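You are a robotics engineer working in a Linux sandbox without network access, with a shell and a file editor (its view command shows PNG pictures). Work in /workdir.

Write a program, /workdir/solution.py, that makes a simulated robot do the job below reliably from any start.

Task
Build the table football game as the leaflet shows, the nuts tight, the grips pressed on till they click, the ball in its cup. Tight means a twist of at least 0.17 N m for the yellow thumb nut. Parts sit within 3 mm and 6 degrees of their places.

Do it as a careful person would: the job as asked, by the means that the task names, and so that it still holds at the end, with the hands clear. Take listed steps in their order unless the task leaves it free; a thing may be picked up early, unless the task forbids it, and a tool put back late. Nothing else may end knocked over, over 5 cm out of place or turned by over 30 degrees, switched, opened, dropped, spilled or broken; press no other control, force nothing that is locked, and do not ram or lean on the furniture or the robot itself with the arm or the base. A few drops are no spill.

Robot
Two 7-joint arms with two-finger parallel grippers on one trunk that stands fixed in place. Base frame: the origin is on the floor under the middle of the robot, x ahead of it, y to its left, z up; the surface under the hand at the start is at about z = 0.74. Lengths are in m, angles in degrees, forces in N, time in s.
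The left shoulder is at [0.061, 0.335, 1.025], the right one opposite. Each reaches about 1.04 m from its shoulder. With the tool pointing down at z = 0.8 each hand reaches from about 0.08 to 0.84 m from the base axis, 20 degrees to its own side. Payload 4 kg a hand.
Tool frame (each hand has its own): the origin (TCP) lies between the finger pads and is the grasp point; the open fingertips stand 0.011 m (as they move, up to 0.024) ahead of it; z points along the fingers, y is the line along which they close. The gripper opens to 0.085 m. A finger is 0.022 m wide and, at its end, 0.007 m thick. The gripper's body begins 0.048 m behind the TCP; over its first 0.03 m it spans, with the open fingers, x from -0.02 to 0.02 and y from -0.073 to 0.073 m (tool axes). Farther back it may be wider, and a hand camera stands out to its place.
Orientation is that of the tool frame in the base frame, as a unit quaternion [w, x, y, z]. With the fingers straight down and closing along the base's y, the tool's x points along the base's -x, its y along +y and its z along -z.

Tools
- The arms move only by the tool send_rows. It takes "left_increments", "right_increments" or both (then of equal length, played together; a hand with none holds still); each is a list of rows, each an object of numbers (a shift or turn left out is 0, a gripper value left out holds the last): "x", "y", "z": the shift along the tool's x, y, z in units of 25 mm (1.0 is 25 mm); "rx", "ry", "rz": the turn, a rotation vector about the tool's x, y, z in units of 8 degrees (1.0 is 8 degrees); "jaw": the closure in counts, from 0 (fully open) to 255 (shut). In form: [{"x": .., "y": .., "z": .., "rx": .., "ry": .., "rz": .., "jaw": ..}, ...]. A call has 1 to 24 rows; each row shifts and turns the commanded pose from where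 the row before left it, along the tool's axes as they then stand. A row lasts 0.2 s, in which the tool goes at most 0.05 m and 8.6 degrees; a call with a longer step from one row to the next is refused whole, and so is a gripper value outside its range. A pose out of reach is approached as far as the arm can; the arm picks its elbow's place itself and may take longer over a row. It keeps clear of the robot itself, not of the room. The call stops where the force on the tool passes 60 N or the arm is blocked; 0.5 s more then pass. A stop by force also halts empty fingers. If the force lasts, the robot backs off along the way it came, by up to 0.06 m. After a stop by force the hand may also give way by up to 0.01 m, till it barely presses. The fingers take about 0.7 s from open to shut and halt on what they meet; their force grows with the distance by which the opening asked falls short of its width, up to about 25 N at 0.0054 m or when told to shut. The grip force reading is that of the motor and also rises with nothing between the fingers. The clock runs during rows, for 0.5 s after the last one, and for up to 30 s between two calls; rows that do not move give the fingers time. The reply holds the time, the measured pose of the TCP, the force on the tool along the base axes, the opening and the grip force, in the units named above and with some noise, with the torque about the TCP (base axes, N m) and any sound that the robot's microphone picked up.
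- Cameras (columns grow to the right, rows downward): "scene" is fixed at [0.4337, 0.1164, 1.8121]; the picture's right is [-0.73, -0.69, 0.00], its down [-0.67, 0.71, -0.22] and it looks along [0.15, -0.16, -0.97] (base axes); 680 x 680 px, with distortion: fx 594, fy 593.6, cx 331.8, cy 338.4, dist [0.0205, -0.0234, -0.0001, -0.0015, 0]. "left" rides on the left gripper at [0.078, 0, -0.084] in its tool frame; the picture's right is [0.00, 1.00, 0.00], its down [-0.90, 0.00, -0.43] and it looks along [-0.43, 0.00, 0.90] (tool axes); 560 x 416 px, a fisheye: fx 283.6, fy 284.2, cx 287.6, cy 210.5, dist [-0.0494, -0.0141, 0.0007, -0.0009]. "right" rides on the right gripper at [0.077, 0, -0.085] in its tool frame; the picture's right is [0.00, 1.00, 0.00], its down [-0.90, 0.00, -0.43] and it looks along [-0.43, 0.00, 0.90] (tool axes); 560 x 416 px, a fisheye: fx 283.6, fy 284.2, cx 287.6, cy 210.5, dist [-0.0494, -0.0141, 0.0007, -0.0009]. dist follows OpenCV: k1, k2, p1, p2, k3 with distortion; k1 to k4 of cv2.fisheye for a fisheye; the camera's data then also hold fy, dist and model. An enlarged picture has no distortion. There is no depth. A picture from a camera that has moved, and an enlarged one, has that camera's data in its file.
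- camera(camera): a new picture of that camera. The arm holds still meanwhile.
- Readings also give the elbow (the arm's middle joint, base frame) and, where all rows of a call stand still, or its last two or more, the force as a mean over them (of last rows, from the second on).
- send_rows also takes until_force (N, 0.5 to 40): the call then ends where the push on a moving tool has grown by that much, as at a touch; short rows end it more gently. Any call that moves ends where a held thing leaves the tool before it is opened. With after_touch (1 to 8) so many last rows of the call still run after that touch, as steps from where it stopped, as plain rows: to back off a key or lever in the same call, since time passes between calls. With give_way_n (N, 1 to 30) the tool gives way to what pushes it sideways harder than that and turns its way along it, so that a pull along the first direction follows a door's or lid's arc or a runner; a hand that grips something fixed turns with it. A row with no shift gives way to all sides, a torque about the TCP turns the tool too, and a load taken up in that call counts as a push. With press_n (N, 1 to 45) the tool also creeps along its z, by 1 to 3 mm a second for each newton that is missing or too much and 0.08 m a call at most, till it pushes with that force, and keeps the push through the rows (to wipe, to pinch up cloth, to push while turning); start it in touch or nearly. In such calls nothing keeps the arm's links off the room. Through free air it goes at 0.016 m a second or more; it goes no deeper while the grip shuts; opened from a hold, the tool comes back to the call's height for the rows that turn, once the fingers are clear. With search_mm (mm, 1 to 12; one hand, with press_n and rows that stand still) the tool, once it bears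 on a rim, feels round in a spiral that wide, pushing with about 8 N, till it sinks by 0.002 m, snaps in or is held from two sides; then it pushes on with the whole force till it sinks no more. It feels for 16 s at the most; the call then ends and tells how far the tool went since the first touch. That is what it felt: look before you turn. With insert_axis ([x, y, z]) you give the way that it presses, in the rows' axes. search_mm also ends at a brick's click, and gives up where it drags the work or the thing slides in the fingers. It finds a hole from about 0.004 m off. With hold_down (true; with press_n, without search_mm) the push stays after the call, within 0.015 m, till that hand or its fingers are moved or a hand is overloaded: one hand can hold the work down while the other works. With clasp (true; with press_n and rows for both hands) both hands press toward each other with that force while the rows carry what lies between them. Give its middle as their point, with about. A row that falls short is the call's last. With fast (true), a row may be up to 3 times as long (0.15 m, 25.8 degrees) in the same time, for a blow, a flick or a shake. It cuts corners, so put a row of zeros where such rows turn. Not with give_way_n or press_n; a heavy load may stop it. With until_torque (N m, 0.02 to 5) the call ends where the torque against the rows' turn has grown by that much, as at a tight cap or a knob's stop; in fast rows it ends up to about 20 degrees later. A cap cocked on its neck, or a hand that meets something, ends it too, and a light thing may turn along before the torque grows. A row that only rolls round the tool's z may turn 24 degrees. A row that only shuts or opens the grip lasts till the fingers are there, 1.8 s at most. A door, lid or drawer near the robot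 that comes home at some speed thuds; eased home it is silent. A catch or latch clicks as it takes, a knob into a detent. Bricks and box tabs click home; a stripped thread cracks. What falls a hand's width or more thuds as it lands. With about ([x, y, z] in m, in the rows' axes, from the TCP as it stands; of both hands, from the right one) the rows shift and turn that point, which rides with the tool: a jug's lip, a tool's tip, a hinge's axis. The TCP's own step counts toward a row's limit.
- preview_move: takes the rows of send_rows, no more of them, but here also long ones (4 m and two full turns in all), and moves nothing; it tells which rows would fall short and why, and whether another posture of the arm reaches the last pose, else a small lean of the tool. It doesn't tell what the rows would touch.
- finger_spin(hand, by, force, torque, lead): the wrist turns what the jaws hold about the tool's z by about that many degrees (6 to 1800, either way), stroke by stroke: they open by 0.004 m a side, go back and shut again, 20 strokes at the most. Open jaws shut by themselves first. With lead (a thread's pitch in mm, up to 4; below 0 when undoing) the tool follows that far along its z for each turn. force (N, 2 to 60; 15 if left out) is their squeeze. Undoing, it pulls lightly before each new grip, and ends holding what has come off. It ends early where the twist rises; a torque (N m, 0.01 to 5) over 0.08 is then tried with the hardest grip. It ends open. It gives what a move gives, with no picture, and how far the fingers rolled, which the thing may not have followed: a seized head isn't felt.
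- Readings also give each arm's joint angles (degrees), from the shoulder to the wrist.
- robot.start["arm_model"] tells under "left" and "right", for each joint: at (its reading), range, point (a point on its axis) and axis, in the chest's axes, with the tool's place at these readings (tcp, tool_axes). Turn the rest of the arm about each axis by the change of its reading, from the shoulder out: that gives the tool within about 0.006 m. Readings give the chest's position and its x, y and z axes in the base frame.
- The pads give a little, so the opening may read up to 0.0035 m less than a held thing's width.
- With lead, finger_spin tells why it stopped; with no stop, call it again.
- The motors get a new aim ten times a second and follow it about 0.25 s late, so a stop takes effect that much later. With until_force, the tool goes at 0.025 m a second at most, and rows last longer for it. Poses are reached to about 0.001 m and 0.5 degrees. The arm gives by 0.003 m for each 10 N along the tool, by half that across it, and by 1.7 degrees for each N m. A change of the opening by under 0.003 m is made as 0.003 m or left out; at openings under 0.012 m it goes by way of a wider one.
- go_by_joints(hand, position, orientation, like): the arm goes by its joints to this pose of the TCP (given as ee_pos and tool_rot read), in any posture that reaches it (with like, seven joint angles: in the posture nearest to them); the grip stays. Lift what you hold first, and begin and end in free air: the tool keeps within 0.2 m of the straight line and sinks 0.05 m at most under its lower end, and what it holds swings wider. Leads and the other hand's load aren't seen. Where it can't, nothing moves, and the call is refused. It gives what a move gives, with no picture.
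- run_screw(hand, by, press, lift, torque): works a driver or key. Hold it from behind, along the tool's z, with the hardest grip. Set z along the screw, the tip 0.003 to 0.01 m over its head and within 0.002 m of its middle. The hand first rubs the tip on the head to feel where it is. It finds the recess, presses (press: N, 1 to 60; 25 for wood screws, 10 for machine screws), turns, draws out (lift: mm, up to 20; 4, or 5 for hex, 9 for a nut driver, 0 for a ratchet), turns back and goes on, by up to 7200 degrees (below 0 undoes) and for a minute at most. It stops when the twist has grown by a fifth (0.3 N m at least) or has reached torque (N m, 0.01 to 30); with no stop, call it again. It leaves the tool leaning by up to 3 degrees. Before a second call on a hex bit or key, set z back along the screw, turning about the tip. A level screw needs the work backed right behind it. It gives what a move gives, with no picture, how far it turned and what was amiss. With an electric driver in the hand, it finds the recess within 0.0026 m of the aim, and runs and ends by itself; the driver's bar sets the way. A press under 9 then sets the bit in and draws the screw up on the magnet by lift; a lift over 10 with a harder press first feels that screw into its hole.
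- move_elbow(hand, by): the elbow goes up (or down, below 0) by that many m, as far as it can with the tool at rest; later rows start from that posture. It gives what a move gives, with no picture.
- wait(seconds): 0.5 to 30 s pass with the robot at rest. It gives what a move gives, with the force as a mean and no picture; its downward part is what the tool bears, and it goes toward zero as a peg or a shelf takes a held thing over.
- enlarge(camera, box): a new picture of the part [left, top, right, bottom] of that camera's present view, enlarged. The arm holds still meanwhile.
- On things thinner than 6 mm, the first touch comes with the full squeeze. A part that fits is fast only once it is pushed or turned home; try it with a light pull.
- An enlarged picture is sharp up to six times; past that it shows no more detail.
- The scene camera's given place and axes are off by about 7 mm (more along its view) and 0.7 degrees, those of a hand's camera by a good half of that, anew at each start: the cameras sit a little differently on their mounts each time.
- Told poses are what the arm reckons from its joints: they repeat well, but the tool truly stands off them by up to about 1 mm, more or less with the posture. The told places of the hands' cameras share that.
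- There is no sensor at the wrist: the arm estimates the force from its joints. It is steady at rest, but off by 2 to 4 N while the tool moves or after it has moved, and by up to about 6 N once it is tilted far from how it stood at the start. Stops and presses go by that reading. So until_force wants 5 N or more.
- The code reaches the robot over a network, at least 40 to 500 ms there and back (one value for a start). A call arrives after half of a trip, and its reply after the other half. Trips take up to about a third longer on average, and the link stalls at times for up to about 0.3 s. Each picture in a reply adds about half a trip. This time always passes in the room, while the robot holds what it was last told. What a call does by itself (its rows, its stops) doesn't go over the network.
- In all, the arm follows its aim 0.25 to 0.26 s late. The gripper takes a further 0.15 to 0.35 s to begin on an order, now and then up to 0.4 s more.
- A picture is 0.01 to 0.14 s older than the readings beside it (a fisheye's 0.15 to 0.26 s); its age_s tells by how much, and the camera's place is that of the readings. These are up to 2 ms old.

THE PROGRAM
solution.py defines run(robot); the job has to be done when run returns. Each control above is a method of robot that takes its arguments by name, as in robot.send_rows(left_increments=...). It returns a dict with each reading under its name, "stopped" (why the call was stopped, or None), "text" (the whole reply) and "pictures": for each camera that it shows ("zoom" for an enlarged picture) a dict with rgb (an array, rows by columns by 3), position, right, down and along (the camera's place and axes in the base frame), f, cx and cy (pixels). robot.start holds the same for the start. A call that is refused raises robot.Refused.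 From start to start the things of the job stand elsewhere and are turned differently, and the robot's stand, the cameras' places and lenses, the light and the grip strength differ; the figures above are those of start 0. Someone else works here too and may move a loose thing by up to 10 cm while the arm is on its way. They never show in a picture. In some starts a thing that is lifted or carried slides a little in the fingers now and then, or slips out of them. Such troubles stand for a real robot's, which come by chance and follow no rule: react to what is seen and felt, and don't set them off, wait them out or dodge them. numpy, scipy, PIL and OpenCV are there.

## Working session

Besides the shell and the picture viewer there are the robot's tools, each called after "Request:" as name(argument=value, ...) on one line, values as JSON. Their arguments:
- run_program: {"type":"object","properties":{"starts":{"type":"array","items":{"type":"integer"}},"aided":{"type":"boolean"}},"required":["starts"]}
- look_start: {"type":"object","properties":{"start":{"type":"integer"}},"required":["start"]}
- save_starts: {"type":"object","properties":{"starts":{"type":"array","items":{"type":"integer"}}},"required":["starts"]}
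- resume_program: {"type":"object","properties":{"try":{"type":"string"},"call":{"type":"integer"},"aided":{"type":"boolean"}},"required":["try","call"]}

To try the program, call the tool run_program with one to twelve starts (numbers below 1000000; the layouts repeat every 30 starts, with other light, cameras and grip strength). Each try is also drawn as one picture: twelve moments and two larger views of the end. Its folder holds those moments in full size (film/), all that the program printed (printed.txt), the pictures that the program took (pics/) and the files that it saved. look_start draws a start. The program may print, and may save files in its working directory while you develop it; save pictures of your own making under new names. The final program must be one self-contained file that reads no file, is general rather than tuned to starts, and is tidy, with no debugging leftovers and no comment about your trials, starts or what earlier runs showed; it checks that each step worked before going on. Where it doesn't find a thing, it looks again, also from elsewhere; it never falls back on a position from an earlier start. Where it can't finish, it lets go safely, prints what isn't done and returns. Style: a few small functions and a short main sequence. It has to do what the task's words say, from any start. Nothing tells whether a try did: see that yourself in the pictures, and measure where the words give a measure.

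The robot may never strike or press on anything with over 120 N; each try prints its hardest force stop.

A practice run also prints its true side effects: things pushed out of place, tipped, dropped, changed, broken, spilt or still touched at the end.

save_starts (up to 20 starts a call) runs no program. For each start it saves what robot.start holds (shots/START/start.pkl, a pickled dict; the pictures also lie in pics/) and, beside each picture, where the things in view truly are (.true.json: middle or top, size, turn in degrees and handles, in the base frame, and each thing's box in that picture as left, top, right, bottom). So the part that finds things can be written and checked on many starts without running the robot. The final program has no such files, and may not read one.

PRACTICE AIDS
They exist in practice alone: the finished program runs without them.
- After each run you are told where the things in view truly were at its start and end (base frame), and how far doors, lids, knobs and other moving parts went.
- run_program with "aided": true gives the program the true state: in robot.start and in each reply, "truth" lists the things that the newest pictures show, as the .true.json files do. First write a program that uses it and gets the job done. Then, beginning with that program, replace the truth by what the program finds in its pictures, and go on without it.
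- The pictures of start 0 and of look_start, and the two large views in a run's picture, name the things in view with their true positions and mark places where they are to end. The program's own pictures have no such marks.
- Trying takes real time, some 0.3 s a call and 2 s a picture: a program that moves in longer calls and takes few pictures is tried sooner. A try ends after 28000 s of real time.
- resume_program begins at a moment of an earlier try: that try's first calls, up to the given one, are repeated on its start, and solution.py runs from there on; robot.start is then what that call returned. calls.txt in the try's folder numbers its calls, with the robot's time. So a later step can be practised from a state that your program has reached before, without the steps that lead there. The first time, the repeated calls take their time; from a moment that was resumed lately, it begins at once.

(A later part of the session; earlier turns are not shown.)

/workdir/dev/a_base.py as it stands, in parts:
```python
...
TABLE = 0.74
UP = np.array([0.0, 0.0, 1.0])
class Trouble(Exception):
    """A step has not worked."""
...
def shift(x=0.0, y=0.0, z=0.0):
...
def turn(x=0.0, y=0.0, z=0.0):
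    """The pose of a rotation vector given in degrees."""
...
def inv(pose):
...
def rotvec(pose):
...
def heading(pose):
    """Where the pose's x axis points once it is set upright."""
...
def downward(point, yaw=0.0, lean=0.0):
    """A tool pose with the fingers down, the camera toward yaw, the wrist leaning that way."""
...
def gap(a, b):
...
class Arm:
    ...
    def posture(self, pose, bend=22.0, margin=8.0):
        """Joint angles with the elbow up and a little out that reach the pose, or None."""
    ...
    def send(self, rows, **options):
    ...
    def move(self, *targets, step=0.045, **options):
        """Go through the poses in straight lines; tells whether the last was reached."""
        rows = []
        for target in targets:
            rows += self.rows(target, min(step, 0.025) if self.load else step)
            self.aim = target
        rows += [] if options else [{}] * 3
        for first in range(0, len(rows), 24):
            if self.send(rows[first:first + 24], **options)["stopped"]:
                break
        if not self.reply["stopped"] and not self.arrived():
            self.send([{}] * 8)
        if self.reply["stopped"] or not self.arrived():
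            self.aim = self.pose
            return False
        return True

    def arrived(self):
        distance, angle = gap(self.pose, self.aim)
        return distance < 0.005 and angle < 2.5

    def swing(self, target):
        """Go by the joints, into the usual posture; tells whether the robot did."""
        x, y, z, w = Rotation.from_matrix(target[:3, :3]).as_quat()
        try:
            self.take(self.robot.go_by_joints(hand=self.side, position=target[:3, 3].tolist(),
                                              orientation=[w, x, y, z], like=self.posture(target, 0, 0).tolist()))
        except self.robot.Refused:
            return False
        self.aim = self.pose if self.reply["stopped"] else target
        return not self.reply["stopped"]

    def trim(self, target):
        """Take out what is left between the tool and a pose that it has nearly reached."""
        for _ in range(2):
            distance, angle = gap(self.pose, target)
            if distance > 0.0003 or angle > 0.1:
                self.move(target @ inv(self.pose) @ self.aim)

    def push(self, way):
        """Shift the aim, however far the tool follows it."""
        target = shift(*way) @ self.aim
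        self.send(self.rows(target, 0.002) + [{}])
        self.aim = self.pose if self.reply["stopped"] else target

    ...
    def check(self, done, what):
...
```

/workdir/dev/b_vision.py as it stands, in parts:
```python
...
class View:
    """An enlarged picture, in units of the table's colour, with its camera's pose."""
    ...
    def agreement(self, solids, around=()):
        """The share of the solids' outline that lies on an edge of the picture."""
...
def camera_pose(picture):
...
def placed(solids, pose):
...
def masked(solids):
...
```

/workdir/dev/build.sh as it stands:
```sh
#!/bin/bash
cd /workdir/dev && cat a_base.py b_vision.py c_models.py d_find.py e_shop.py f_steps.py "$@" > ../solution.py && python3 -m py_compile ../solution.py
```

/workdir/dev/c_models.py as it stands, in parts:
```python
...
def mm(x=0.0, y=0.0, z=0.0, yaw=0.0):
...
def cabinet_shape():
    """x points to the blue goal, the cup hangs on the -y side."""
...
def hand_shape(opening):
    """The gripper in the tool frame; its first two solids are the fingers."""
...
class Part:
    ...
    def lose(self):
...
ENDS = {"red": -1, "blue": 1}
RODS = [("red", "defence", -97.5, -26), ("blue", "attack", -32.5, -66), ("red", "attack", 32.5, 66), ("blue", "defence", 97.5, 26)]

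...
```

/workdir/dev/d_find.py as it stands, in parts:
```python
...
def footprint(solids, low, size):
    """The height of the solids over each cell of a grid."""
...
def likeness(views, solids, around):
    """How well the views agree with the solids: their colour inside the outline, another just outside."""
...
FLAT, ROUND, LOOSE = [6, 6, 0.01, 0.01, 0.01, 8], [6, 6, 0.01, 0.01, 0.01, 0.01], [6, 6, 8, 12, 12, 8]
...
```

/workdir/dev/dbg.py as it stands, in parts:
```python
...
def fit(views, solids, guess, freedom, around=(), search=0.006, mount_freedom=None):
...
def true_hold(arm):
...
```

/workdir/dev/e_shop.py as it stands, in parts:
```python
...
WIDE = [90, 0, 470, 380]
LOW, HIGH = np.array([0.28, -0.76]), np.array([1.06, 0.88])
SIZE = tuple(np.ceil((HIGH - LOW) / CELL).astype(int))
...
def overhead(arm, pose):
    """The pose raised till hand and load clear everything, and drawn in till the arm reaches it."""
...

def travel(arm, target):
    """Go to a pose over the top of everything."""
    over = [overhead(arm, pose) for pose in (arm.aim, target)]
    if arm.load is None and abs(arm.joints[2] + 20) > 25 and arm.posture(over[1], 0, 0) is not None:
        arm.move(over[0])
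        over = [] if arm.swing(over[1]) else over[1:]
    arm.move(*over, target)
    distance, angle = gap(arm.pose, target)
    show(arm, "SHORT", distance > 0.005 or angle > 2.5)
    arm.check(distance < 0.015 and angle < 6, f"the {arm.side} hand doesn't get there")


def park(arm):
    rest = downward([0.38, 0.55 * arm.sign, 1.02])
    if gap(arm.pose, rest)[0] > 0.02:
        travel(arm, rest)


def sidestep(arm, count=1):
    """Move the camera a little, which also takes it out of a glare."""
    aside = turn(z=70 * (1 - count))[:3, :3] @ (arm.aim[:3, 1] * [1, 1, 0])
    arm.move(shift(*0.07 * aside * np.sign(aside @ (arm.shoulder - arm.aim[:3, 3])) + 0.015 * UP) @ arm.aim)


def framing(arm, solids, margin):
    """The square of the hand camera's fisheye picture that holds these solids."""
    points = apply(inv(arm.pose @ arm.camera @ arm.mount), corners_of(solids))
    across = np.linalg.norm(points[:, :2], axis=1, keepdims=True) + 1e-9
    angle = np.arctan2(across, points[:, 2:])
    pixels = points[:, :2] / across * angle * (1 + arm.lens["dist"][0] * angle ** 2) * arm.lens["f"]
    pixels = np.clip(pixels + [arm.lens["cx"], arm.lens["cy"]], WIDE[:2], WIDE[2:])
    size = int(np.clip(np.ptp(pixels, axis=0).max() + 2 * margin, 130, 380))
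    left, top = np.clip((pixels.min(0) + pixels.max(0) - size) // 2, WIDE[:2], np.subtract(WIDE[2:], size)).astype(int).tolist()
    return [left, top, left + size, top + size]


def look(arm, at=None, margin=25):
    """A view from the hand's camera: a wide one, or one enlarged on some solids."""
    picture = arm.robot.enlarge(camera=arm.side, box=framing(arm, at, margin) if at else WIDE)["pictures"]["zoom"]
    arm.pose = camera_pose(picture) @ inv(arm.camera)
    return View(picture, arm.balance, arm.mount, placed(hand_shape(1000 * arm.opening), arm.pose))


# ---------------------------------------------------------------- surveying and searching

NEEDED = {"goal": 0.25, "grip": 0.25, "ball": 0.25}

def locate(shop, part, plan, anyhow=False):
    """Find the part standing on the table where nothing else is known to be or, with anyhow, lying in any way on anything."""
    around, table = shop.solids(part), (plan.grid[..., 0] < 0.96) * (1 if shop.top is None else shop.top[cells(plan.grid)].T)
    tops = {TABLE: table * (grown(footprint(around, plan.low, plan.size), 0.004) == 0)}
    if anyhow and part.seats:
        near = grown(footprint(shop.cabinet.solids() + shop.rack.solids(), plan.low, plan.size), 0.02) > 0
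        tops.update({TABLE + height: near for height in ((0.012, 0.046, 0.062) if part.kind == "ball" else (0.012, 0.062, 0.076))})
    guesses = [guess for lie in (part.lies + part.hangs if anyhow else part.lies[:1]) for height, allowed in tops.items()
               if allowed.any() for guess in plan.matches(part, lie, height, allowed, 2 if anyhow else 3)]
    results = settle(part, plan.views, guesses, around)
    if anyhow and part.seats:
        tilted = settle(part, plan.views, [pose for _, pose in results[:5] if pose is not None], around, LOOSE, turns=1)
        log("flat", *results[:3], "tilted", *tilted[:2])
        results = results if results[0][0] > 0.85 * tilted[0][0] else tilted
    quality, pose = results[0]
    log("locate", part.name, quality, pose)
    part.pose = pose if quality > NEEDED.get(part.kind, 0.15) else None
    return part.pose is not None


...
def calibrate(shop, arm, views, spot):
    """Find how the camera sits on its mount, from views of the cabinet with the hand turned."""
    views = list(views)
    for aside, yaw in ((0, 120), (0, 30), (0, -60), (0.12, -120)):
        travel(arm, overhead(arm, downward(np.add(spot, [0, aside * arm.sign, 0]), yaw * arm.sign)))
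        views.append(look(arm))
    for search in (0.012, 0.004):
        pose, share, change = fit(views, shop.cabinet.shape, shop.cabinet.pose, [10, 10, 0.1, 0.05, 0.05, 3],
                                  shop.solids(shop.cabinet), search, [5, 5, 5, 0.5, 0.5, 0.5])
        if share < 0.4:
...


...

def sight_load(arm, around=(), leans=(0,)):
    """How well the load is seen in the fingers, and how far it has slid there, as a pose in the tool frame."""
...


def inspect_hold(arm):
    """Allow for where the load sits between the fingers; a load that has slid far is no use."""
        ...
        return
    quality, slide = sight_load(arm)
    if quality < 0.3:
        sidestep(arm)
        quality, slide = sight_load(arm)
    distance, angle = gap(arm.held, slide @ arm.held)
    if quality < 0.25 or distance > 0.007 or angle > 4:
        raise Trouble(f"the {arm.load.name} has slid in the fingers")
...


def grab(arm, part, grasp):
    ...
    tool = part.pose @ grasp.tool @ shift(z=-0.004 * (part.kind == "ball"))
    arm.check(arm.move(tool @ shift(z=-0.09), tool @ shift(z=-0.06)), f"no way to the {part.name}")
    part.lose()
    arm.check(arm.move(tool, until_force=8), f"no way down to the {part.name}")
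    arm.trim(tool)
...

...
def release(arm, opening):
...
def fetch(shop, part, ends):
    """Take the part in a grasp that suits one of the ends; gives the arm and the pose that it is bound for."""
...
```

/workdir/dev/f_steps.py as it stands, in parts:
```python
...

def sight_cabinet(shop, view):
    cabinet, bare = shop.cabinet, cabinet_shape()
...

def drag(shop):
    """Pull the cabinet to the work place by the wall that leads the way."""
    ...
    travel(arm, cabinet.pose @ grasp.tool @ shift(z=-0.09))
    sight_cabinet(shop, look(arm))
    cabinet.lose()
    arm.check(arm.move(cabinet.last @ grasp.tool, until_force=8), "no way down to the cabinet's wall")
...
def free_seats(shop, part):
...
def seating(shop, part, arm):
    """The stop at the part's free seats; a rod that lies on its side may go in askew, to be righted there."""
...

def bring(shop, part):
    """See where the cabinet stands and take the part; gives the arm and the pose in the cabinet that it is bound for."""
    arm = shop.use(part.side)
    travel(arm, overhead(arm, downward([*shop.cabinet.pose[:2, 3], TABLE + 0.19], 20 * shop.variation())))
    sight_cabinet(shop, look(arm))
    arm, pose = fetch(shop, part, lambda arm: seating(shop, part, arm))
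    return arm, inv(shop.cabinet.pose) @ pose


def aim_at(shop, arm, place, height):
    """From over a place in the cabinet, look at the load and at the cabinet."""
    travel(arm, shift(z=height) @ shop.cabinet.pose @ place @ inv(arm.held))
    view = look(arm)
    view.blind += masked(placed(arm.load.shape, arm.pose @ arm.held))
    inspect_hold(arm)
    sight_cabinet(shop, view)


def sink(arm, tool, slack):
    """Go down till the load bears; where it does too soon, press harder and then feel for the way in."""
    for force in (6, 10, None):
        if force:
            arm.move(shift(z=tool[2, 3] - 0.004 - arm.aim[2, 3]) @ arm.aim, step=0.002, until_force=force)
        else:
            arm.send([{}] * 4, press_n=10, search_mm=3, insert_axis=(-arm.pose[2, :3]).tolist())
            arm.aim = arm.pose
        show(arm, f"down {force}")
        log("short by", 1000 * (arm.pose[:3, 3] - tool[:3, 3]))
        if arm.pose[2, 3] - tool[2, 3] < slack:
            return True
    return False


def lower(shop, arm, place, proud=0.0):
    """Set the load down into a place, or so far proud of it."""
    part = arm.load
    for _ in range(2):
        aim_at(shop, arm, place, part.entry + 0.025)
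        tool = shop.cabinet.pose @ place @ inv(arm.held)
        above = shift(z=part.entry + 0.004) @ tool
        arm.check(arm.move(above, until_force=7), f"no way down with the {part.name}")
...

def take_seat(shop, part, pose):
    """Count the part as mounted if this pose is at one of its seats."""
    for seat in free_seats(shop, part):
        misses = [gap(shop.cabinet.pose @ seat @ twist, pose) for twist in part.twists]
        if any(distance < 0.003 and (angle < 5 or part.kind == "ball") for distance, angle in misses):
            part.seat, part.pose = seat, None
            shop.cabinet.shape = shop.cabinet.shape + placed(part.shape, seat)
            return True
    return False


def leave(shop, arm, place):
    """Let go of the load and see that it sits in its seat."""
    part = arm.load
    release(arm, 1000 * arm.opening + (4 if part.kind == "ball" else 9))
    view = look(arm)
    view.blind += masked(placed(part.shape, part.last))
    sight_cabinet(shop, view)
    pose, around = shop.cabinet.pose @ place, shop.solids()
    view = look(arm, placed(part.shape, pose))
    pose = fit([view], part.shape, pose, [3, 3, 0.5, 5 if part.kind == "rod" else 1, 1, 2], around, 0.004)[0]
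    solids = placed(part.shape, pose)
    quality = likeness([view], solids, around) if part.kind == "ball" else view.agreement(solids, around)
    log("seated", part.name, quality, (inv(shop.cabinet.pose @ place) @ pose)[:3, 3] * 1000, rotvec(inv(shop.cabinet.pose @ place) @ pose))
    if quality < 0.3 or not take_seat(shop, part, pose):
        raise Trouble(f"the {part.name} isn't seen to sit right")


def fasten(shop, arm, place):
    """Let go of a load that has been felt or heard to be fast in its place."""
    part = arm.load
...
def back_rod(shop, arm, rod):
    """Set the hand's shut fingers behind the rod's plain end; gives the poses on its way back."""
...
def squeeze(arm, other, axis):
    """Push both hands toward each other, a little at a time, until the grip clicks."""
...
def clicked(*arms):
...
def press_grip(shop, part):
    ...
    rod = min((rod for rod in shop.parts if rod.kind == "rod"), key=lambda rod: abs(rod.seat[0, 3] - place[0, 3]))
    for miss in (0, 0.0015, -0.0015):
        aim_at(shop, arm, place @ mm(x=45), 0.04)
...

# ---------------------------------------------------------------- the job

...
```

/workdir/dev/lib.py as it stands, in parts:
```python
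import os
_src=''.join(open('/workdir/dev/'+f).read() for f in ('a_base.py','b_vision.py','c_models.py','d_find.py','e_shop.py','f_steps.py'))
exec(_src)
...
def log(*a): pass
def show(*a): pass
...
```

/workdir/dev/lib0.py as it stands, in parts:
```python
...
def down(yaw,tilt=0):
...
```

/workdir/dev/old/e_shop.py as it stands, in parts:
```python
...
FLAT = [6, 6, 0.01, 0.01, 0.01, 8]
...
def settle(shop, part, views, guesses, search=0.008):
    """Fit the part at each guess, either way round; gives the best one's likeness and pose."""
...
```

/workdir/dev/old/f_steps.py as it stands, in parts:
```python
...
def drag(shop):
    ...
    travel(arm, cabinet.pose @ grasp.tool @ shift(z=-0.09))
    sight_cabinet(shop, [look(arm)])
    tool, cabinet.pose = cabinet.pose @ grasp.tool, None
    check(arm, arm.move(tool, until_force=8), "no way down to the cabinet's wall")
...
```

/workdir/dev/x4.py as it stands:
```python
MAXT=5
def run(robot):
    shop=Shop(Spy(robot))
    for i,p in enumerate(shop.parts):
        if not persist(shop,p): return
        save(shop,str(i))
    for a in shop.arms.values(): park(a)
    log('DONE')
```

```bash
cd /workdir/dev
python3 - <<'EOF'
import re
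def sub(f,a,b,n=1):
    s=open(f).read(); assert s.count(a)>=1,(f,a); open(f,'w').write(s.replace(a,b) if n==0 else s.replace(a,b,n))
def cut(f,a,b,new):
    s=open(f).read(); i=s.index(a); j=s.index(b,i); open(f,'w').write(s[:i]+new+s[j:])
sub('c_models.py','("red", "defence", -97.5, -26), ("blue", "attack", -32.5, -66), ("red", "attack", 32.5, 66), ("blue", "defence", 97.5, 26)','("red", "defence", -98.1, -26), ("blue", "attack", -32.6, -66), ("red", "attack", 32.6, 66), ("blue", "defence", 98.1, 26)')
cut('a_base.py','        if not self.reply["stopped"] and not self.arrived():','    def swing','''        if not self.reply["stopped"] and not self.arrived():
            self.send([{}] * 8)
        arrived = self.arrived() and not self.reply["stopped"]
        self.aim = shift(*0.5 * (self.pose - self.aim)[:3, 3]) @ self.aim if arrived else self.pose
        return arrived

    def arrived(self):
        distance, angle = gap(self.pose, self.aim)
        return distance < 0.005 and angle < 2.5

''')
cut('a_base.py','    def trim','    def push','''    def trim(self, target):
        """Take out what is left between the tool and a pose that it has nearly reached."""
        for _ in range(2):
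            distance, angle = gap(self.pose, target)
            if distance > 0.0008 or angle > 0.4:
                self.aim = self.pose
                self.move(target)

''')
cut('e_shop.py','def look(','# ---------------------------------------------------------------- surveying','''def look(arm, at=None, margin=25):
    """A view from the hand's camera: one enlarged on some solids, or a wide one in which the load counts as hidden."""
    picture = arm.robot.enlarge(camera=arm.side, box=framing(arm, at, margin) if at else WIDE)["pictures"]["zoom"]
    arm.pose = camera_pose(picture) @ inv(arm.camera)
    load = masked(placed(arm.load.shape, arm.held)) if arm.load and not at else []
    return View(picture, arm.balance, arm.mount, placed(hand_shape(1000 * arm.opening) + load, arm.pose))


''')
cut('e_shop.py','    if anyhow and part.seats:\n        tilted','    quality, pose = results[0]','''    leaning = [pose for _, pose in results[:5] if anyhow and part.seats and pose is not None and touches(placed(part.shape, pose), around)]
    tilted = settle(part, plan.views, leaning, around, LOOSE, turns=1)
    log("flat", *results[:3], "tilted", *tilted[:2])
    results = results if results[0][0] > 0.85 * tilted[0][0] else tilted
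''')
sub('e_shop.py','def locate(','''def touches(solids, others):
    return (footprint(solids, LOW, SIZE) * footprint(others, LOW, SIZE)).any()


def locate(''')
sub('e_shop.py','shop.cabinet.pose, [10, 10, 0.1, 0.05, 0.05, 3],\n                                  shop.solids(shop.cabinet), search','shop.cabinet.pose, FLAT, shop.solids(shop.cabinet), search')
cut('f_steps.py','def sight_cabinet','def drag(','''def overview(shop, arm, yaw):
    """A view of all of the cabinet, with the hand turned about so."""
    poses = [overhead(arm, downward([*shop.cabinet.pose[:2, 3], TABLE + 0.18], part * yaw) @ shift(x=-0.05)) for part in (1, 0.8, 0)]
    travel(arm, next((pose for pose in poses if arm.posture(pose, 10, 4) is not None), poses[-1]))
    return look(arm)


def sight_cabinet(shop, views):
    cabinet, bare = shop.cabinet, cabinet_shape()
    before = cabinet.pose
    for search in (0.012, 0.003):
        around = shop.solids(cabinet) + cabinet.solids()[len(bare):]
        cabinet.pose, share, _ = fit(views, bare, cabinet.pose, FLAT, around, search)
    log("cabinet", share, cabinet.pose, (inv(before) @ cabinet.pose)[:3, 3] * 1000, rotvec(inv(before) @ cabinet.pose)[2])
    if share < 0.45:
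        cabinet.lose()
        raise Trouble("the cabinet isn't where it was")


''')
sub('f_steps.py','sight_cabinet(shop, look(arm))\n    cabinet.lose()','sight_cabinet(shop, [look(arm)])\n    cabinet.lose()')
cut('f_steps.py','def bring(','def take_seat','''def bring(shop, part):
    """Take the part; gives the arm and the pose in the cabinet that it is bound for."""
    arm, pose = fetch(shop, part, lambda arm: seating(shop, part, arm))
    return arm, inv(shop.cabinet.pose) @ pose


def aim_at(shop, arm, place, height):
    """Look at the cabinet from above and from over a place in it, and at the load."""
    hover = shift(z=height) @ shop.cabinet.pose @ place @ inv(arm.held)
    above = overview(shop, arm, heading(hover))
    travel(arm, hover)
    inspect_hold(arm)
    sight_cabinet(shop, [above, look(arm)])


def feel_in(arm, home, way, slack):
    """Push the load along a way till the tool is home; where it bears too soon, try again a little to each side."""
    across = np.cross(way, home[:3, 1])
    for count in range(10):
        aside = turn(*way * 137.5 * count)[:3, :3] @ across * 0.0007 * np.sqrt(count) / np.linalg.norm(across)
        if count:
            arm.move(shift(*aside - (short + 0.003) * way) @ home)
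        arm.move(shift(*aside + 0.003 * way) @ home, step=0.002, until_force=8 if count else 6)
        short = (home - arm.pose)[:3, 3] @ way
        log("feel", count, 1000 * short, 1000 * (arm.pose[:3, 3] - home[:3, 3]), arm.force)
        if short < slack:
            return True
    return False


def search_in(arm, home, slack):
    """Let the hand itself feel round for the way down."""
    arm.send([{}] * 4, press_n=10, search_mm=3, insert_axis=(-arm.pose[2, :3]).tolist())
    arm.aim = arm.pose
    show(arm, "search")
    return arm.pose[2, 3] - home[2, 3] < slack


def lower(shop, arm, place, proud=0.0):
    """Set the load down into a place, or so far proud of it."""
    part, slack = arm.load, 0.007 if arm.load.kind == "ball" else 0.002
    aim_at(shop, arm, place, part.entry + 0.025)
    above, home = (shift(z=height) @ shop.cabinet.pose @ place @ inv(arm.held) for height in (part.entry + 0.004, proud))
    arm.check(arm.move(above, until_force=7), f"no way down with the {part.name}")
    arm.trim(above)
    if not (feel_in(arm, home, -UP, slack) or search_in(arm, home, slack)):
        shop.cabinet.lose()
        raise Trouble(f"the {part.name} doesn't go in")


''')
cut('f_steps.py','def take_seat','def fasten','''def take_seat(shop, part, pose):
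    """Count the part as mounted if this pose is at one of its seats; a rod may swing a little there."""
    twists = [turn(x=roll) for roll in (-10, -5, 0, 5, 10)] if part.kind == "rod" else part.twists
    for seat in free_seats(shop, part):
        misses = [gap(shop.cabinet.pose @ seat @ twist, pose) for twist in twists]
        if any(distance < 0.003 and (angle < 5 or part.kind == "ball") for distance, angle in misses):
            part.seat, part.pose = seat, None
            shop.cabinet.shape = shop.cabinet.shape + placed(part.shape, seat)
            return True
    return False


def leave(shop, arm, place):
    """Let go of the load and see that it sits in its seat."""
    part = arm.load
    release(arm, 1000 * arm.opening + (4 if part.kind == "ball" else 9))
    close, *views = look(arm, placed(part.shape, part.last)), look(arm), overview(shop, arm, heading(arm.aim))
    for view in views:
        view.blind += masked(placed(part.shape, part.last))
    sight_cabinet(shop, views)
    pose, around = shop.cabinet.pose @ place, shop.solids()
    pose = fit([close], part.shape, pose, [3, 3, 0.3, 5 if part.kind == "rod" else 0.5, 0.5, 2], around, 0.004)[0]
    solids = placed(part.shape, pose)
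    quality = likeness([close], solids, around) if part.kind == "ball" else close.agreement(solids, around)
    log("seated", part.name, quality, (inv(shop.cabinet.pose @ place) @ pose)[:3, 3] * 1000, rotvec(inv(shop.cabinet.pose @ place) @ pose))
    if quality < 0.3 or not take_seat(shop, part, pose):
        raise Trouble(f"the {part.name} isn't seen to sit right")


''')
cut('f_steps.py','    for miss in (0, 0.0015','# ---------------------------------------------------------------- the job','''    aim_at(shop, arm, place @ mm(x=35), 0.04)
    clear, near, home = (shop.cabinet.pose @ place @ mm(x=out) @ inv(arm.held) for out in (45, 27, 0))
    arm.check(arm.move(clear, near, until_force=8), f"no way to the tip of the {rod.name}")
    arm.trim(near)
    away, axis = back_rod(shop, other, rod), (shop.cabinet.pose @ place)[:3, 0]
    arm.sounds = other.sounds = ""
    if feel_in(arm, shift(*0.004 * axis) @ home, -axis, 0.005):
        squeeze(arm, other, axis)
    if not clicked(arm, other):
        arm.move(near, clear, step=0.004, until_force=15)
        other.move(*away)
        shop.cabinet.lose()
        raise Trouble(f"the {part.name} doesn't click")
    arm.trim(home)
    fasten(shop, arm, place)
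    other.move(*away)


''')
s=open('e_shop.py').read()
i=s.index('def sight_load'); j=s.index('def inspect_hold')
s=s[:i]+'''def sight_load(arm):
    """How well the load is seen in the fingers, and how far it has slid there, as a pose in the tool frame."""
    shape = placed(arm.load.shape, arm.held)
    view = look(arm, placed(shape, arm.pose), 35)
    pose = fit([view], shape, arm.pose, [4, 0.3, 0.5, 0.1, 3, 0.1], search=0.005)[0]
    unmoved, moved = (view.agreement(placed(shape, some)) for some in (arm.pose, pose))
    log("hold", arm.load.name, unmoved, moved, (inv(arm.pose) @ pose)[:3, 3] * 1000, rotvec(inv(arm.pose) @ pose), true_hold(arm))
    return (moved, inv(arm.pose) @ pose) if moved > unmoved + 0.1 else (unmoved, np.eye(4))


'''+s[j:]
s=s.replace('if quality < 0.3:\n        sidestep','if quality < 0.35:\n        sidestep').replace('if quality < 0.25 or distance','if quality < 0.3 or distance')
open('e_shop.py','w').write(s)
EOF
sed -i 's/aim_at(shop, arm, place @ mm(x=35), 0.04)/aim_at(shop, arm, place @ mm(x=45), 0.04)/' f_steps.py
grep -n "sidestep" *.py | head; ./build.sh dbg.py x4.py
```

```text
e_shop.py:79:def sidestep(arm, count=1):
e_shop.py:307:            sidestep(arm, len(views))
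e_shop.py:337:        sidestep(arm)
```

```bash
cd /workdir/dev; cat > ed.py <<'EOF'
def sub(f,a,b,n=1):
    s=open('/workdir/dev/'+f).read(); assert s.count(a)>=1,(f,a); open('/workdir/dev/'+f,'w').write(s.replace(a,b) if n==0 else s.replace(a,b,n))
def cut(f,a,b,new):
    s=open('/workdir/dev/'+f).read(); i=s.index(a); j=s.index(b,i) if b else len(s); open('/workdir/dev/'+f,'w').write(s[:i]+new+s[j:])
EOF
python3 - <<'EOF'
from ed import *
cut('e_shop.py','def travel(','def framing','''def travel(arm, target):
    """Go to a pose; unless it is close by, over the top of everything."""
    distance, angle = gap(arm.aim, target)
    over = [overhead(arm, pose) for pose in (arm.aim, target) if distance > 0.012 or angle > 8]
    if over and arm.load is None and abs(arm.joints[2] + 20) > 25 and arm.posture(over[1], 0, 0) is not None:
        arm.move(over[0])
        over = [] if arm.swing(over[1]) else over[1:]
    arm.move(*over, target)
    distance, angle = gap(arm.pose, target)
    show(arm, "SHORT", distance > 0.005 or angle > 2.5)
    arm.check(distance < 0.015 and angle < 6, f"the {arm.side} hand doesn't get there")


def park(arm):
    rest = downward([0.38, 0.55 * arm.sign, 1.02])
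    if gap(arm.pose, rest)[0] > 0.02:
        travel(arm, rest)


def sidestep(arm, count=1):
    """Move the camera a little, which also takes it out of a glare."""
    aside = turn(z=70 * (1 - count))[:3, :3] @ (arm.aim[:3, 1] * [1, 1, 0])
    travel(arm, overhead(arm, shift(*0.07 * aside * np.sign(aside @ (arm.shoulder - arm.aim[:3, 3]))) @ arm.aim))


''')
sub('e_shop.py','''    arm.check(arm.move(tool @ shift(z=-0.09), tool @ shift(z=-0.06)), f"no way to the {part.name}")
    part.lose()
''','''    travel(arm, tool @ shift(z=-0.09))
    part.lose()
''')
sub('f_steps.py','''    travel(arm, hover)
    inspect_hold(arm)
    sight_cabinet(shop, [above, look(arm)])
''','''    travel(arm, hover)
    sight_cabinet(shop, [above, look(arm)])
    inspect_hold(arm)
    travel(arm, shift(z=height) @ shop.cabinet.pose @ place @ inv(arm.held))
''')
EOF
./build.sh dbg.py x4.py
```

```text
(no output)
```

Request:
run_program(starts=[66,69,76,78,80,64,82,84], aided=true)

```text
start 66: the program ran to its end; ended at 604 s after 244 calls; force stops 0; side effects: none; picture: runs/023_start66/film.png
truly, at the start (base frame, m): football cabinet middle [0.741, 0.033, 0.784], turned -94.0 degrees; red defence rod middle [0.713, 0.334, 0.783], turned -90.0 degrees; blue attack rod middle [0.736, 0.294, 0.783], turned 90.0 degrees; red attack rod middle [0.713, 0.426, 0.783], turned -90.0 degrees; blue defence rod middle [0.736, 0.386, 0.783], turned 90.0 degrees; red goal middle [0.651, -0.214, 0.766], turned 101.0 degrees; red score bar middle [0.567, -0.205, 0.757], turned -4.0 degrees; top rail middle [0.503, 0.027, 0.746], turned -92.0 degrees; blue goal middle [0.669, -0.463, 0.766], turned -161.0 degrees; blue score bar middle [0.544, -0.442, 0.757],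 turned 52.0 degrees; top rail middle [0.595, 0.107, 0.746], turned -88.0 degrees; small ball middle [0.623, 0.36, 0.795], turned -90.0 degrees; red rod grip middle [0.764, -0.314, 0.749], turned -89.0 degrees; blue rod grip middle [0.76, -0.237, 0.749], turned 57.0 degrees; red rod grip middle [0.688, -0.295, 0.749], turned -77.0 degrees; blue rod grip middle [0.588, -0.322, 0.749], turned 109.0 degrees
truly, at the end (base frame, m): football cabinet middle [0.534, -0.054, 0.784], turned -90.0 degrees; red defence rod middle [0.713, 0.334, 0.783], turned -90.0 degrees; blue attack rod middle [0.736, 0.294, 0.783], turned 90.0 degrees; red attack rod middle [0.713, 0.426, 0.783], turned -90.0 degrees; blue defence rod middle [0.736, 0.386, 0.783], turned 90.0 degrees; red goal middle [0.486, -0.481, 0.766], turned 82.0 degrees; red score bar middle [0.577, -0.555, 0.757], turned -49.0 degrees; top rail middle [0.518, 0.364, 0.746], turned -92.0 degrees; blue goal middle [0.669, -0.463, 0.766], turned -161.0 degrees; blue score bar middle [0.544, -0.442, 0.757], turned 52.0 degrees; top rail middle [0.658, 0.571, 0.746], turned 2.0 degrees; small ball middle [0.623, 0.36, 0.795], turned -90.0 degrees; red rod grip middle [0.764, -0.314, 0.749], turned -89.0 degrees; blue rod grip middle [0.76, -0.237, 0.749], turned 57.0 degrees; red rod grip middle [0.688, -0.295, 0.749], turned -77.0 degrees; blue rod grip middle [0.588, -0.322, 0.749], turned 109.0 degrees
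red goal: the red goal slipped out of the fingers
red goal: the red goal slipped out of the fingers
red goal: no way is found to move the red goal
red goal: no way is found to move the red goal
red goal: no way is found to move the red goal
red goal: no way is found to move the red goal

start 69: the program ran to its end; ended at 2440 s after 784 calls; force stops 0; side effects: none; picture: runs/023_start69/film.png
truly, at the start (base frame, m): football cabinet middle [0.718, 0.027, 0.784], turned 83.0 degrees; red defence rod middle [0.664, 0.284, 0.783], turned -90.0 degrees; blue attack rod middle [0.686, 0.244, 0.783], turned 90.0 degrees; red attack rod middle [0.664, 0.376, 0.783], turned -90.0 degrees; blue defence rod middle [0.686, 0.336, 0.783], turned 90.0 degrees; red goal middle [0.568, -0.246, 0.766], turned 99.0 degrees; red score bar middle [0.477, -0.231, 0.757], turned -22.0 degrees; top rail middle [0.452, 0.021, 0.746], turned 88.0 degrees; blue goal middle [0.772, -0.241, 0.766], turned 163.0 degrees; blue score bar middle [0.505, -0.492, 0.757], turned 99.0 degrees; top rail middle [0.508, -0.001, 0.746], turned -89.0 degrees; small ball middle [0.573, 0.31, 0.795], turned -90.0 degrees; red rod grip middle [0.716, -0.347, 0.749], turned -97.0 degrees; blue rod grip middle [0.664, -0.247, 0.749], turned 83.0 degrees; red rod grip middle [0.629, -0.34, 0.749], turned -64.0 degrees; blue rod grip middle [0.477, -0.327, 0.749], turned 72.0 degrees
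truly, at the end (base frame, m): football cabinet middle [0.528, -0.056, 0.784], turned 89.0 degrees; red defence rod middle [0.522, -0.155, 0.786], turned 89.0 degrees; blue attack rod middle [0.5, -0.088, 0.786], turned -91.0 degrees; red attack rod middle [0.524, -0.023, 0.786], turned 89.0 degrees; blue defence rod middle [0.502, 0.043, 0.786], turned -91.0 degrees; red goal middle [0.509, -0.213, 0.778], turned -91.0 degrees; red score bar middle [0.509, -0.202, 0.821], turned -91.0 degrees; top rail middle [0.427, -0.055, 0.81], turned 89.0 degrees; blue goal middle [0.516, 0.102, 0.778], turned 89.0 degrees; blue score bar middle [0.515, 0.091, 0.821], turned 89.0 degrees; top rail middle [0.6, -0.058, 0.81], turned -91.0 degrees; small ball middle [0.622, -0.059, 0.795], turned -92.0 degrees; red rod grip middle [0.65, -0.025, 0.798], turned 89.0 degrees; blue rod grip middle [0.375, 0.045, 0.798], turned -91.0 degrees; red rod grip middle [0.648, -0.157, 0.798], turned 89.0 degrees; blue rod grip middle [0.373, -0.086, 0.798], turned -91.0 degrees
blue goal: the fingers missed the blue goal

start 76: the program ran to its end; ended at 2487 s after 936 calls; force stops 0; side effects: none; picture: runs/023_start76/film.png
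truly, at the start (base frame, m): football cabinet middle [0.78, 0.023, 0.784], turned -85.0 degrees; red defence rod middle [0.713, 0.334, 0.783], turned -90.0 degrees; blue attack rod middle [0.736, 0.294, 0.783], turned 90.0 degrees; red attack rod middle [0.713, 0.426, 0.783], turned -90.0 degrees; blue defence rod middle [0.736, 0.386, 0.783], turned 90.0 degrees; red goal middle [0.703, -0.445, 0.766], turned -114.0 degrees; red score bar middle [0.543, -0.194, 0.757], turned 2.0 degrees; top rail middle [0.533, 0.066, 0.746], turned -90.0 degrees; blue goal middle [0.863, -0.25, 0.766], turned 129.0 degrees; blue score bar middle [0.593, -0.196, 0.757], turned 16.0 degrees; top rail middle [0.585, 0.101, 0.746], turned -86.0 degrees; small ball middle [0.623, 0.36, 0.795], turned -90.0 degrees; red rod grip middle [0.764, -0.214, 0.749], turned -90.0 degrees; blue rod grip middle [0.706, -0.321, 0.749], turned 57.0 degrees; red rod grip middle [0.597, -0.288, 0.749], turned -91.0 degrees; blue rod grip middle [0.514, -0.314, 0.749], turned 95.0 degrees
truly, at the end (base frame, m): football cabinet middle [0.53, -0.053, 0.784], turned -89.0 degrees; red defence rod middle [0.529, 0.046, 0.786], turned -89.0 degrees; blue attack rod middle [0.554, -0.019, 0.786], turned 92.0 degrees; red attack rod middle [0.533, -0.086, 0.786], turned -89.0 degrees; blue defence rod middle [0.558, -0.152, 0.786], turned 92.0 degrees; red goal middle [0.542, 0.105, 0.778], turned 91.0 degrees; red score bar middle [0.541, 0.094, 0.821], turned -89.0 degrees; top rail middle [0.458, -0.055, 0.81], turned -89.0 degrees; blue goal middle [0.549, -0.21, 0.778], turned -89.0 degrees; blue score bar middle [0.548, -0.199, 0.821], turned -88.0 degrees; top rail middle [0.63, -0.052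, 0.81], turned -89.0 degrees; small ball middle [0.438, -0.056, 0.795], turned -89.0 degrees; red rod grip middle [0.406, -0.089, 0.798], turned -89.0 degrees; blue rod grip middle [0.684, -0.148, 0.798], turned 92.0 degrees; red rod grip middle [0.402, 0.044, 0.798], turned -89.0 degrees; blue rod grip middle [0.681, -0.016, 0.798], turned 92.0 degrees
small ball: the small ball isn't seen to sit right
small ball: the small ball isn't found
small ball: the small ball isn't found
small ball: the small ball isn't found
small ball: the small ball isn't found
small ball: the small ball isn't found

start 78: the program ran to its end; ended at 2395 s after 907 calls; force stops 0; side effects: none; picture: runs/023_start78/film.png
truly, at the start (base frame, m): football cabinet middle [0.706, 0.074, 0.784], turned -180.0 degrees; red defence rod middle [0.663, 0.334, 0.783], turned -90.0 degrees; blue attack rod middle [0.686, 0.294, 0.783], turned 90.0 degrees; red attack rod middle [0.663, 0.426, 0.783], turned -90.0 degrees; blue defence rod middle [0.686, 0.386, 0.783], turned 90.0 degrees; red goal middle [0.837, -0.235, 0.766], turned 1.0 degrees; red score bar middle [0.61, -0.185, 0.757], turned -31.0 degrees; top rail middle [0.486, 0.051, 0.746], turned -84.0 degrees; blue goal middle [0.671, -0.473, 0.766], turned 138.0 degrees; blue score bar middle [0.49, -0.186, 0.757], turned 7.0 degrees; top rail middle [0.437, 0.034, 0.746], turned 90.0 degrees; small ball middle [0.573, 0.36, 0.795], turned -90.0 degrees; red rod grip middle [0.726, -0.272, 0.749], turned -85.0 degrees; blue rod grip middle [0.638, -0.329, 0.749], turned 127.0 degrees; red rod grip middle [0.566, -0.317, 0.749], turned -66.0 degrees; blue rod grip middle [0.464, -0.302, 0.749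], turned 93.0 degrees
truly, at the end (base frame, m): football cabinet middle [0.501, -0.06, 0.784], turned -93.0 degrees; red defence rod middle [0.508, 0.038, 0.786], turned -93.0 degrees; blue attack rod middle [0.529, -0.029, 0.786], turned 87.0 degrees; red attack rod middle [0.501, -0.093, 0.786], turned -93.0 degrees; blue defence rod middle [0.523, -0.16, 0.786], turned 87.0 degrees; red goal middle [0.523, 0.097, 0.778], turned 87.0 degrees; red score bar middle [0.523, 0.085, 0.821], turned -93.0 degrees; top rail middle [0.602, -0.065, 0.81], turned -93.0 degrees; blue goal middle [0.508, -0.218, 0.778], turned -93.0 degrees; blue score bar middle [0.509, -0.206, 0.821], turned -93.0 degrees; top rail middle [0.429, -0.056, 0.81], turned 87.0 degrees; small ball middle [0.408, -0.056, 0.795], turned -93.0 degrees; red rod grip middle [0.375, -0.086, 0.798], turned -93.0 degrees; blue rod grip middle [0.65, -0.166, 0.798], turned 87.0 degrees; red rod grip middle [0.381, 0.044, 0.798], turned -93.0 degrees; blue rod grip middle [0.656, -0.036, 0.798], turned 87.0 degrees
top rail: no way down to the top rail (stopped in row 2 (left hand): the force on the tool changed by as much as was asked)
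small ball: the small ball isn't seen to sit right
small ball: the small ball isn't found
small ball: the small ball isn't found
small ball: the small ball isn't found
small ball: the small ball isn't found

start 80: the program ran to its end; ended at 2573 s after 953 calls; force stops 0; side effects: none; picture: runs/023_start80/film.png
truly, at the start (base frame, m): football cabinet middle [0.731, 0.182, 0.784], turned -91.0 degrees; red defence rod middle [0.664, 0.434, 0.783], turned -90.0 degrees; blue attack rod middle [0.686, 0.394, 0.783], turned 90.0 degrees; red attack rod middle [0.664, 0.526, 0.783], turned -90.0 degrees; blue defence rod middle [0.686, 0.486, 0.783], turned 90.0 degrees; red goal middle [0.828, -0.082, 0.766], turned -153.0 degrees; red score bar middle [0.45, -0.076, 0.757], turned 2.0 degrees; top rail middle [0.467, 0.181, 0.746], turned -95.0 degrees; blue goal middle [0.77, -0.292, 0.766], turned 82.0 degrees; blue score bar middle [0.62, -0.117, 0.757], turned 55.0 degrees; top rail middle [0.558, 0.098, 0.746], turned -80.0 degrees; small ball middle [0.573, 0.46, 0.795], turned -90.0 degrees; red rod grip middle [0.804, -0.197, 0.749], turned -83.0 degrees; blue rod grip middle [0.649, -0.198, 0.749], turned 60.0 degrees; red rod grip middle [0.652, -0.259, 0.749], turned -108.0 degrees; blue rod grip middle [0.55, -0.243, 0.749], turned 91.0 degrees
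truly, at the end (base frame, m): football cabinet middle [0.498, -0.054, 0.784], turned -90.0 degrees; red defence rod middle [0.501, 0.043, 0.786], turned -90.0 degrees; blue attack rod middle [0.525, -0.022, 0.786], turned 90.0 degrees; red attack rod middle [0.499, -0.087, 0.786], turned -90.0 degrees; blue defence rod middle [0.524, -0.153, 0.786], turned 90.0 degrees; red goal middle [0.513, 0.103, 0.778], turned 90.0 degrees; red score bar middle [0.513, 0.092, 0.821], turned -90.0 degrees; top rail middle [0.426, -0.054, 0.81], turned -90.0 degrees; blue goal middle [0.512, -0.212, 0.778], turned -90.0 degrees; blue score bar middle [0.513, -0.2, 0.821], turned 90.0 degrees; top rail middle [0.599, -0.055, 0.81], turned -90.0 degrees; small ball middle [0.405, -0.053, 0.795], turned -90.0 degrees; red rod grip middle [0.375, 0.044, 0.798], turned -90.0 degrees; blue rod grip middle [0.651, -0.153, 0.798], turned 90.0 degrees; red rod grip middle [0.373, -0.086, 0.798], turned -90.0 degrees; blue rod grip middle [0.651, -0.022, 0.798], turned 90.0 degrees
red goal: the fingers missed the thumb nut
small ball: the small ball isn't seen to sit right
small ball: the small ball isn't found
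small ball: the small ball isn't found
small ball: the small ball isn't found
small ball: the small ball isn't found

start 64: the program ran to its end; ended at 1189 s after 562 calls; force stops 0; side effects: none; picture: runs/023_start64/film.png
truly, at the start (base frame, m): football cabinet middle [0.658, 0.185, 0.784], turned -89.0 degrees; red defence rod middle [0.663, 0.434, 0.783], turned -90.0 degrees; blue attack rod middle [0.686, 0.394, 0.783], turned 90.0 degrees; red attack rod middle [0.663, 0.526, 0.783], turned -90.0 degrees; blue defence rod middle [0.686, 0.486, 0.783], turned 90.0 degrees; red goal middle [0.814, -0.206, 0.766], turned -88.0 degrees; red score bar middle [0.481, -0.282, 0.757], turned -74.0 degrees; top rail middle [0.458, 0.177, 0.746], turned 91.0 degrees; blue goal middle [0.644, -0.399, 0.766], turned 15.0 degrees; blue score bar middle [0.632, -0.11, 0.757], turned 30.0 degrees; top rail middle [0.502, 0.188, 0.746], turned -93.0 degrees; small ball middle [0.573, 0.46, 0.795], turned -90.0 degrees; red rod grip middle [0.764, -0.072, 0.749], turned -99.0 degrees; blue rod grip middle [0.661, -0.204, 0.749], turned 113.0 degrees; red rod grip middle [0.588, -0.214, 0.749], turned -76.0 degrees; blue rod grip middle [0.514, -0.195, 0.749], turned 65.0 degrees
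truly, at the end (base frame, m): football cabinet middle [0.497, -0.057, 0.784], turned -90.0 degrees; red defence rod middle [0.5, 0.042, 0.786], turned -90.0 degrees; blue attack rod middle [0.525, -0.025, 0.786], turned 90.0 degrees; red attack rod middle [0.5, -0.09, 0.786], turned -90.0 degrees; blue defence rod middle [0.523, -0.155, 0.786], turned 90.0 degrees; red goal middle [0.512, 0.1, 0.778], turned 90.0 degrees; red score bar middle [0.511, -0.354, 0.757], turned -74.0 degrees; top rail middle [0.426, -0.057, 0.81], turned -90.0 degrees; blue goal middle [0.511, -0.214, 0.778], turned -90.0 degrees; blue score bar middle [0.718, -0.295, 0.757], turned -150.0 degrees; top rail middle [0.597, -0.058, 0.81], turned -90.0 degrees; small ball middle [0.573, 0.46, 0.795], turned -90.0 degrees; red rod grip middle [0.706, -0.48, 0.749], turned -144.0 degrees; blue rod grip middle [0.484, -0.489, 0.749], turned 113.0 degrees; red rod grip middle [0.57, -0.464, 0.749], turned -76.0 degrees; blue rod grip middle [0.467, -0.309, 0.749], turned 65.0 degrees
blue goal: the fingers missed the blue goal
thumb nut: the thumb nut slipped out of the fingers
thumb nut: the right hand doesn't get there (the hand fell short)
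thumb nut: the left hand doesn't get there (the hand fell short)
thumb nut: the left hand doesn't get there (the hand fell short)
thumb nut: the left hand doesn't get there (the hand fell short)

start 82: the program ran to its end; ended at 846 s after 375 calls; force stops 0; side effects: none; picture: runs/023_start82/film.png
truly, at the start (base frame, m): football cabinet middle [0.69, -0.013, 0.784], turned -87.0 degrees; red defence rod middle [0.663, 0.234, 0.783], turned -90.0 degrees; blue attack rod middle [0.686, 0.194, 0.783], turned 90.0 degrees; red attack rod middle [0.663, 0.326, 0.783], turned -90.0 degrees; blue defence rod middle [0.686, 0.286, 0.783], turned 90.0 degrees; red goal middle [0.644, -0.305, 0.766], turned -10.0 degrees; red score bar middle [0.634, -0.528, 0.757], turned 80.0 degrees; top rail middle [0.46, -0.058, 0.746], turned -94.0 degrees; blue goal middle [0.812, -0.283, 0.766], turned -69.0 degrees; blue score bar middle [0.482, -0.307, 0.757], turned 12.0 degrees; top rail middle [0.516, -0.022, 0.746], turned 88.0 degrees; small ball middle [0.573, 0.26, 0.795], turned -90.0 degrees; red rod grip middle [0.834, -0.405, 0.749], turned -72.0 degrees; blue rod grip middle [0.631, -0.413, 0.749], turned 75.0 degrees; red rod grip middle [0.567, -0.357, 0.749], turned -104.0 degrees; blue rod grip middle [0.548, -0.433, 0.749], turned 72.0 degrees
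truly, at the end (base frame, m): football cabinet middle [0.497, -0.057, 0.791], turned -90.0 degrees; red defence rod middle [0.663, 0.234, 0.783], turned -90.0 degrees; blue attack rod middle [0.686, 0.194, 0.783], turned 90.0 degrees; red attack rod middle [0.663, 0.326, 0.783], turned -90.0 degrees; blue defence rod middle [0.686, 0.286, 0.783], turned 90.0 degrees; red goal middle [0.511, 0.1, 0.784], turned 90.0 degrees; red score bar middle [0.634, -0.528, 0.757], turned 80.0 degrees; top rail middle [0.474, 0.346, 0.746], turned -94.0 degrees; blue goal middle [0.522, -0.2, 0.802], turned -91.0 degrees; blue score bar middle [0.483, -0.363, 0.757], turned -32.0 degrees; top rail middle [0.641, 0.478, 0.746], turned -137.0 degrees; small ball middle [0.573, 0.26, 0.795], turned -90.0 degrees; red rod grip middle [0.834, -0.405, 0.749], turned -72.0 degrees; blue rod grip middle [0.631, -0.413, 0.749], turned 75.0 degrees; red rod grip middle [0.567, -0.357, 0.749], turned -104.0 degrees; blue rod grip middle [0.548, -0.433, 0.749], turned 72.0 degrees
red goal: the red goal isn't where it was
red goal: the fingers missed the red goal
blue goal: the blue goal doesn't go in
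blue goal: no way is found to move the thumb nut
blue goal: no way is found to move the blue goal
blue goal: the blue goal isn't found

start 84: the program ran to its end; ended at 2378 s after 798 calls; force stops 0; side effects: none; picture: runs/023_start84/film.png
truly, at the start (base frame, m): football cabinet middle [0.718, 0.061, 0.784], turned 93.0 degrees; red defence rod middle [0.663, 0.334, 0.783], turned -90.0 degrees; blue attack rod middle [0.686, 0.294, 0.783], turned 90.0 degrees; red attack rod middle [0.663, 0.426, 0.783], turned -90.0 degrees; blue defence rod middle [0.686, 0.386, 0.783], turned 90.0 degrees; red goal middle [0.644, -0.214, 0.766], turned 13.0 degrees; red score bar middle [0.464, -0.13, 0.757], turned 146.0 degrees; top rail middle [0.47, 0.099, 0.746], turned 95.0 degrees; blue goal middle [0.816, -0.395, 0.766], turned 172.0 degrees; blue score bar middle [0.552, -0.174, 0.757], turned 172.0 degrees; top rail middle [0.549, 0.12, 0.746], turned -82.0 degrees; small ball middle [0.573, 0.36, 0.795], turned -90.0 degrees; red rod grip middle [0.779, -0.254, 0.749], turned -82.0 degrees; blue rod grip middle [0.643, -0.286, 0.749], turned 95.0 degrees; red rod grip middle [0.491, -0.243, 0.749], turned -73.0 degrees; blue rod grip middle [0.524, -0.367, 0.749], turned 67.0 degrees
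truly, at the end (base frame, m): football cabinet middle [0.529, -0.055, 0.784], turned 90.0 degrees; red defence rod middle [0.526, -0.154, 0.786], turned 91.0 degrees; blue attack rod middle [0.5, -0.088, 0.786], turned -90.0 degrees; red attack rod middle [0.525, -0.023, 0.786], turned 91.0 degrees; blue defence rod middle [0.501, 0.044, 0.786], turned -90.0 degrees; red goal middle [0.515, -0.213, 0.778], turned -90.0 degrees; red score bar middle [0.515, -0.202, 0.821], turned 90.0 degrees; top rail middle [0.429, -0.057, 0.81], turned 90.0 degrees; blue goal middle [0.513, 0.102, 0.778], turned 90.0 degrees; blue score bar middle [0.513, 0.09, 0.821], turned 90.0 degrees; top rail middle [0.6, -0.055, 0.81], turned -90.0 degrees; small ball middle [0.622, -0.054, 0.795], turned -89.0 degrees; red rod grip middle [0.653, -0.153, 0.798], turned 91.0 degrees; blue rod grip middle [0.375, 0.043, 0.798], turned -90.0 degrees; red rod grip middle [0.651, -0.021, 0.798], turned 91.0 degrees; blue rod grip middle [0.374, -0.089, 0.798], turned -90.0 degrees
```

```bash
cd /workdir/runs; grep -v "inspect\| grasp " 023_start66/log.txt | awk '/calibrate right/{n++} n>=2' | cut -c1-250 | head -30; echo; awk '/STATE 17/{f=1} f' 023_start76/log.txt | cut -c1-250 | head -16
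```

```text
#208 t504 calibrate right 0.864 [549.0 -55.5 740.0 y-90.3] [-0.5 1.5 -0.0 y0.0 s0.2]
#208 t504 TROUBLE no way is found to move the red goal
#221 t538 flat (0.7226,[486.1 -482.7 792.0 y82.2]) (0.5632,[486.1 -482.7 740.0 y82.2]) (0.2442,[482.4 -513.4 761.0 y-96.7 s90.0]) tilted (0,None)
#221 t538 locate red goal 0.7226 [486.1 -482.7 792.0 y82.2]
#221 t538 TROUBLE no way is found to move the red goal
#233 t570 flat (0.6581,[485.9 -482.7 792.0 y82.1]) (0.4998,[485.8 -483.2 740.0 y82.1]) (0.2572,[486.1 -482.5 740.0 y-97.6]) tilted (0,None)
#233 t570 locate red goal 0.6581 [485.9 -482.7 792.0 y82.1]
#233 t570 TROUBLE no way is found to move the red goal
#244 t603 flat (0.6657,[486.0 -483.0 792.0 y82.3]) (0.5244,[486.0 -483.1 740.0 y82.4]) (0.2352,[482.1 -513.7 761.0 y-97.3 s90.0]) tilted (0,None)
#244 t603 locate red goal 0.6657 [486.0 -483.0 792.0 y82.3]
#244 t603 TROUBLE no way is found to move the red goal

#737 t2118 STATE 17
#737 t2118 route small ball left 6.394 19 [622.1 359.8 818.7 y0.0] [435.3 -54.9 818.7 y1.5] True
#741 t2128 inspect small ball 0.5923 0 [622.1 359.2 795.5 y0.0] (0.0005411,7.514e-06)
#745 t2137 rim l [623.3 358.7 816.9 y-0.1 s0.3] off [ 0.7 -0.1  1.1] F [-1.6 -2.   3.1] T [0.28, -0.07, 0.09] o 0.0227 0.1 J [-6 48 -5 79  5 54  0] None
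#746 t2138 grasp small ball 0.0189 19
#751 t2148 cabinet 0.7471 [544.6 -53.4 740.0 y-88.7] [1.34 1.3  0.  ] -0.1473
#754 t2154 feel 0 0.03652 [0.05 0.03 0.04] [-3.5  0.   4.7]
#760 t2160 cabinet 0.7337 [544.4 -53.6 740.0 y-88.7] [ 0.1  -0.17 -0.  ] -0.0151
#760 t2160 seated small ball 0.1046 [-1.61  0.16  0.01] [-0.   -0.   -0.03]
#760 t2160 TROUBLE the small ball isn't seen to sit right
#772 t2188 flat (0.07357,[529.7 66.4 811.4 y45.3]) (0.02302,[422.1 64.8 795.4 y45.1]) (0.02141,[511.7 59.2 811.4 y45.0]) tilted (0.06931,[526.3 61.7 819.7 y45.4 s0.3]) (0.02001,[511.7 59.1 811.5 y45.2 s0.9])
#772 t2188 locate small ball 0.07357 [529.7 66.4 811.4 y45.3]
#797 t2230 flat (0.299,[509.8 -197.8 811.4 y14.9]) (0.1198,[579.5 92.4 811.4 y15.1]) (0.03356,[501.2 -139.8 795.4 y45.2]) tilted (0.2767,[507.5 -199.6 810.1 y15.0 s0.5]) (0.1739,[579.8 92.7 813.0 y14.8 s0.2])
#797 t2230 locate small ball 0.299 [509.8 -197.8 811.4 y14.9]
#804 t2248 flat (0.08314,[616.8 -137.9 795.4 y45.3]) (0.05673,[507.3 -206.4 811.4 y-0.1]) (0.02478,[584.8 -212.7 811.4 y30.0]) tilted (0.1265,[506.0 -202.3 804.1 y0.3 s0.7]) (0.1019,[614.5 -138.9 801.5 y45.4 s1.3])
#804 t2248 locate small ball 0.1265 [506.0 -202.3 804.1 y0.3 s0.7]
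```

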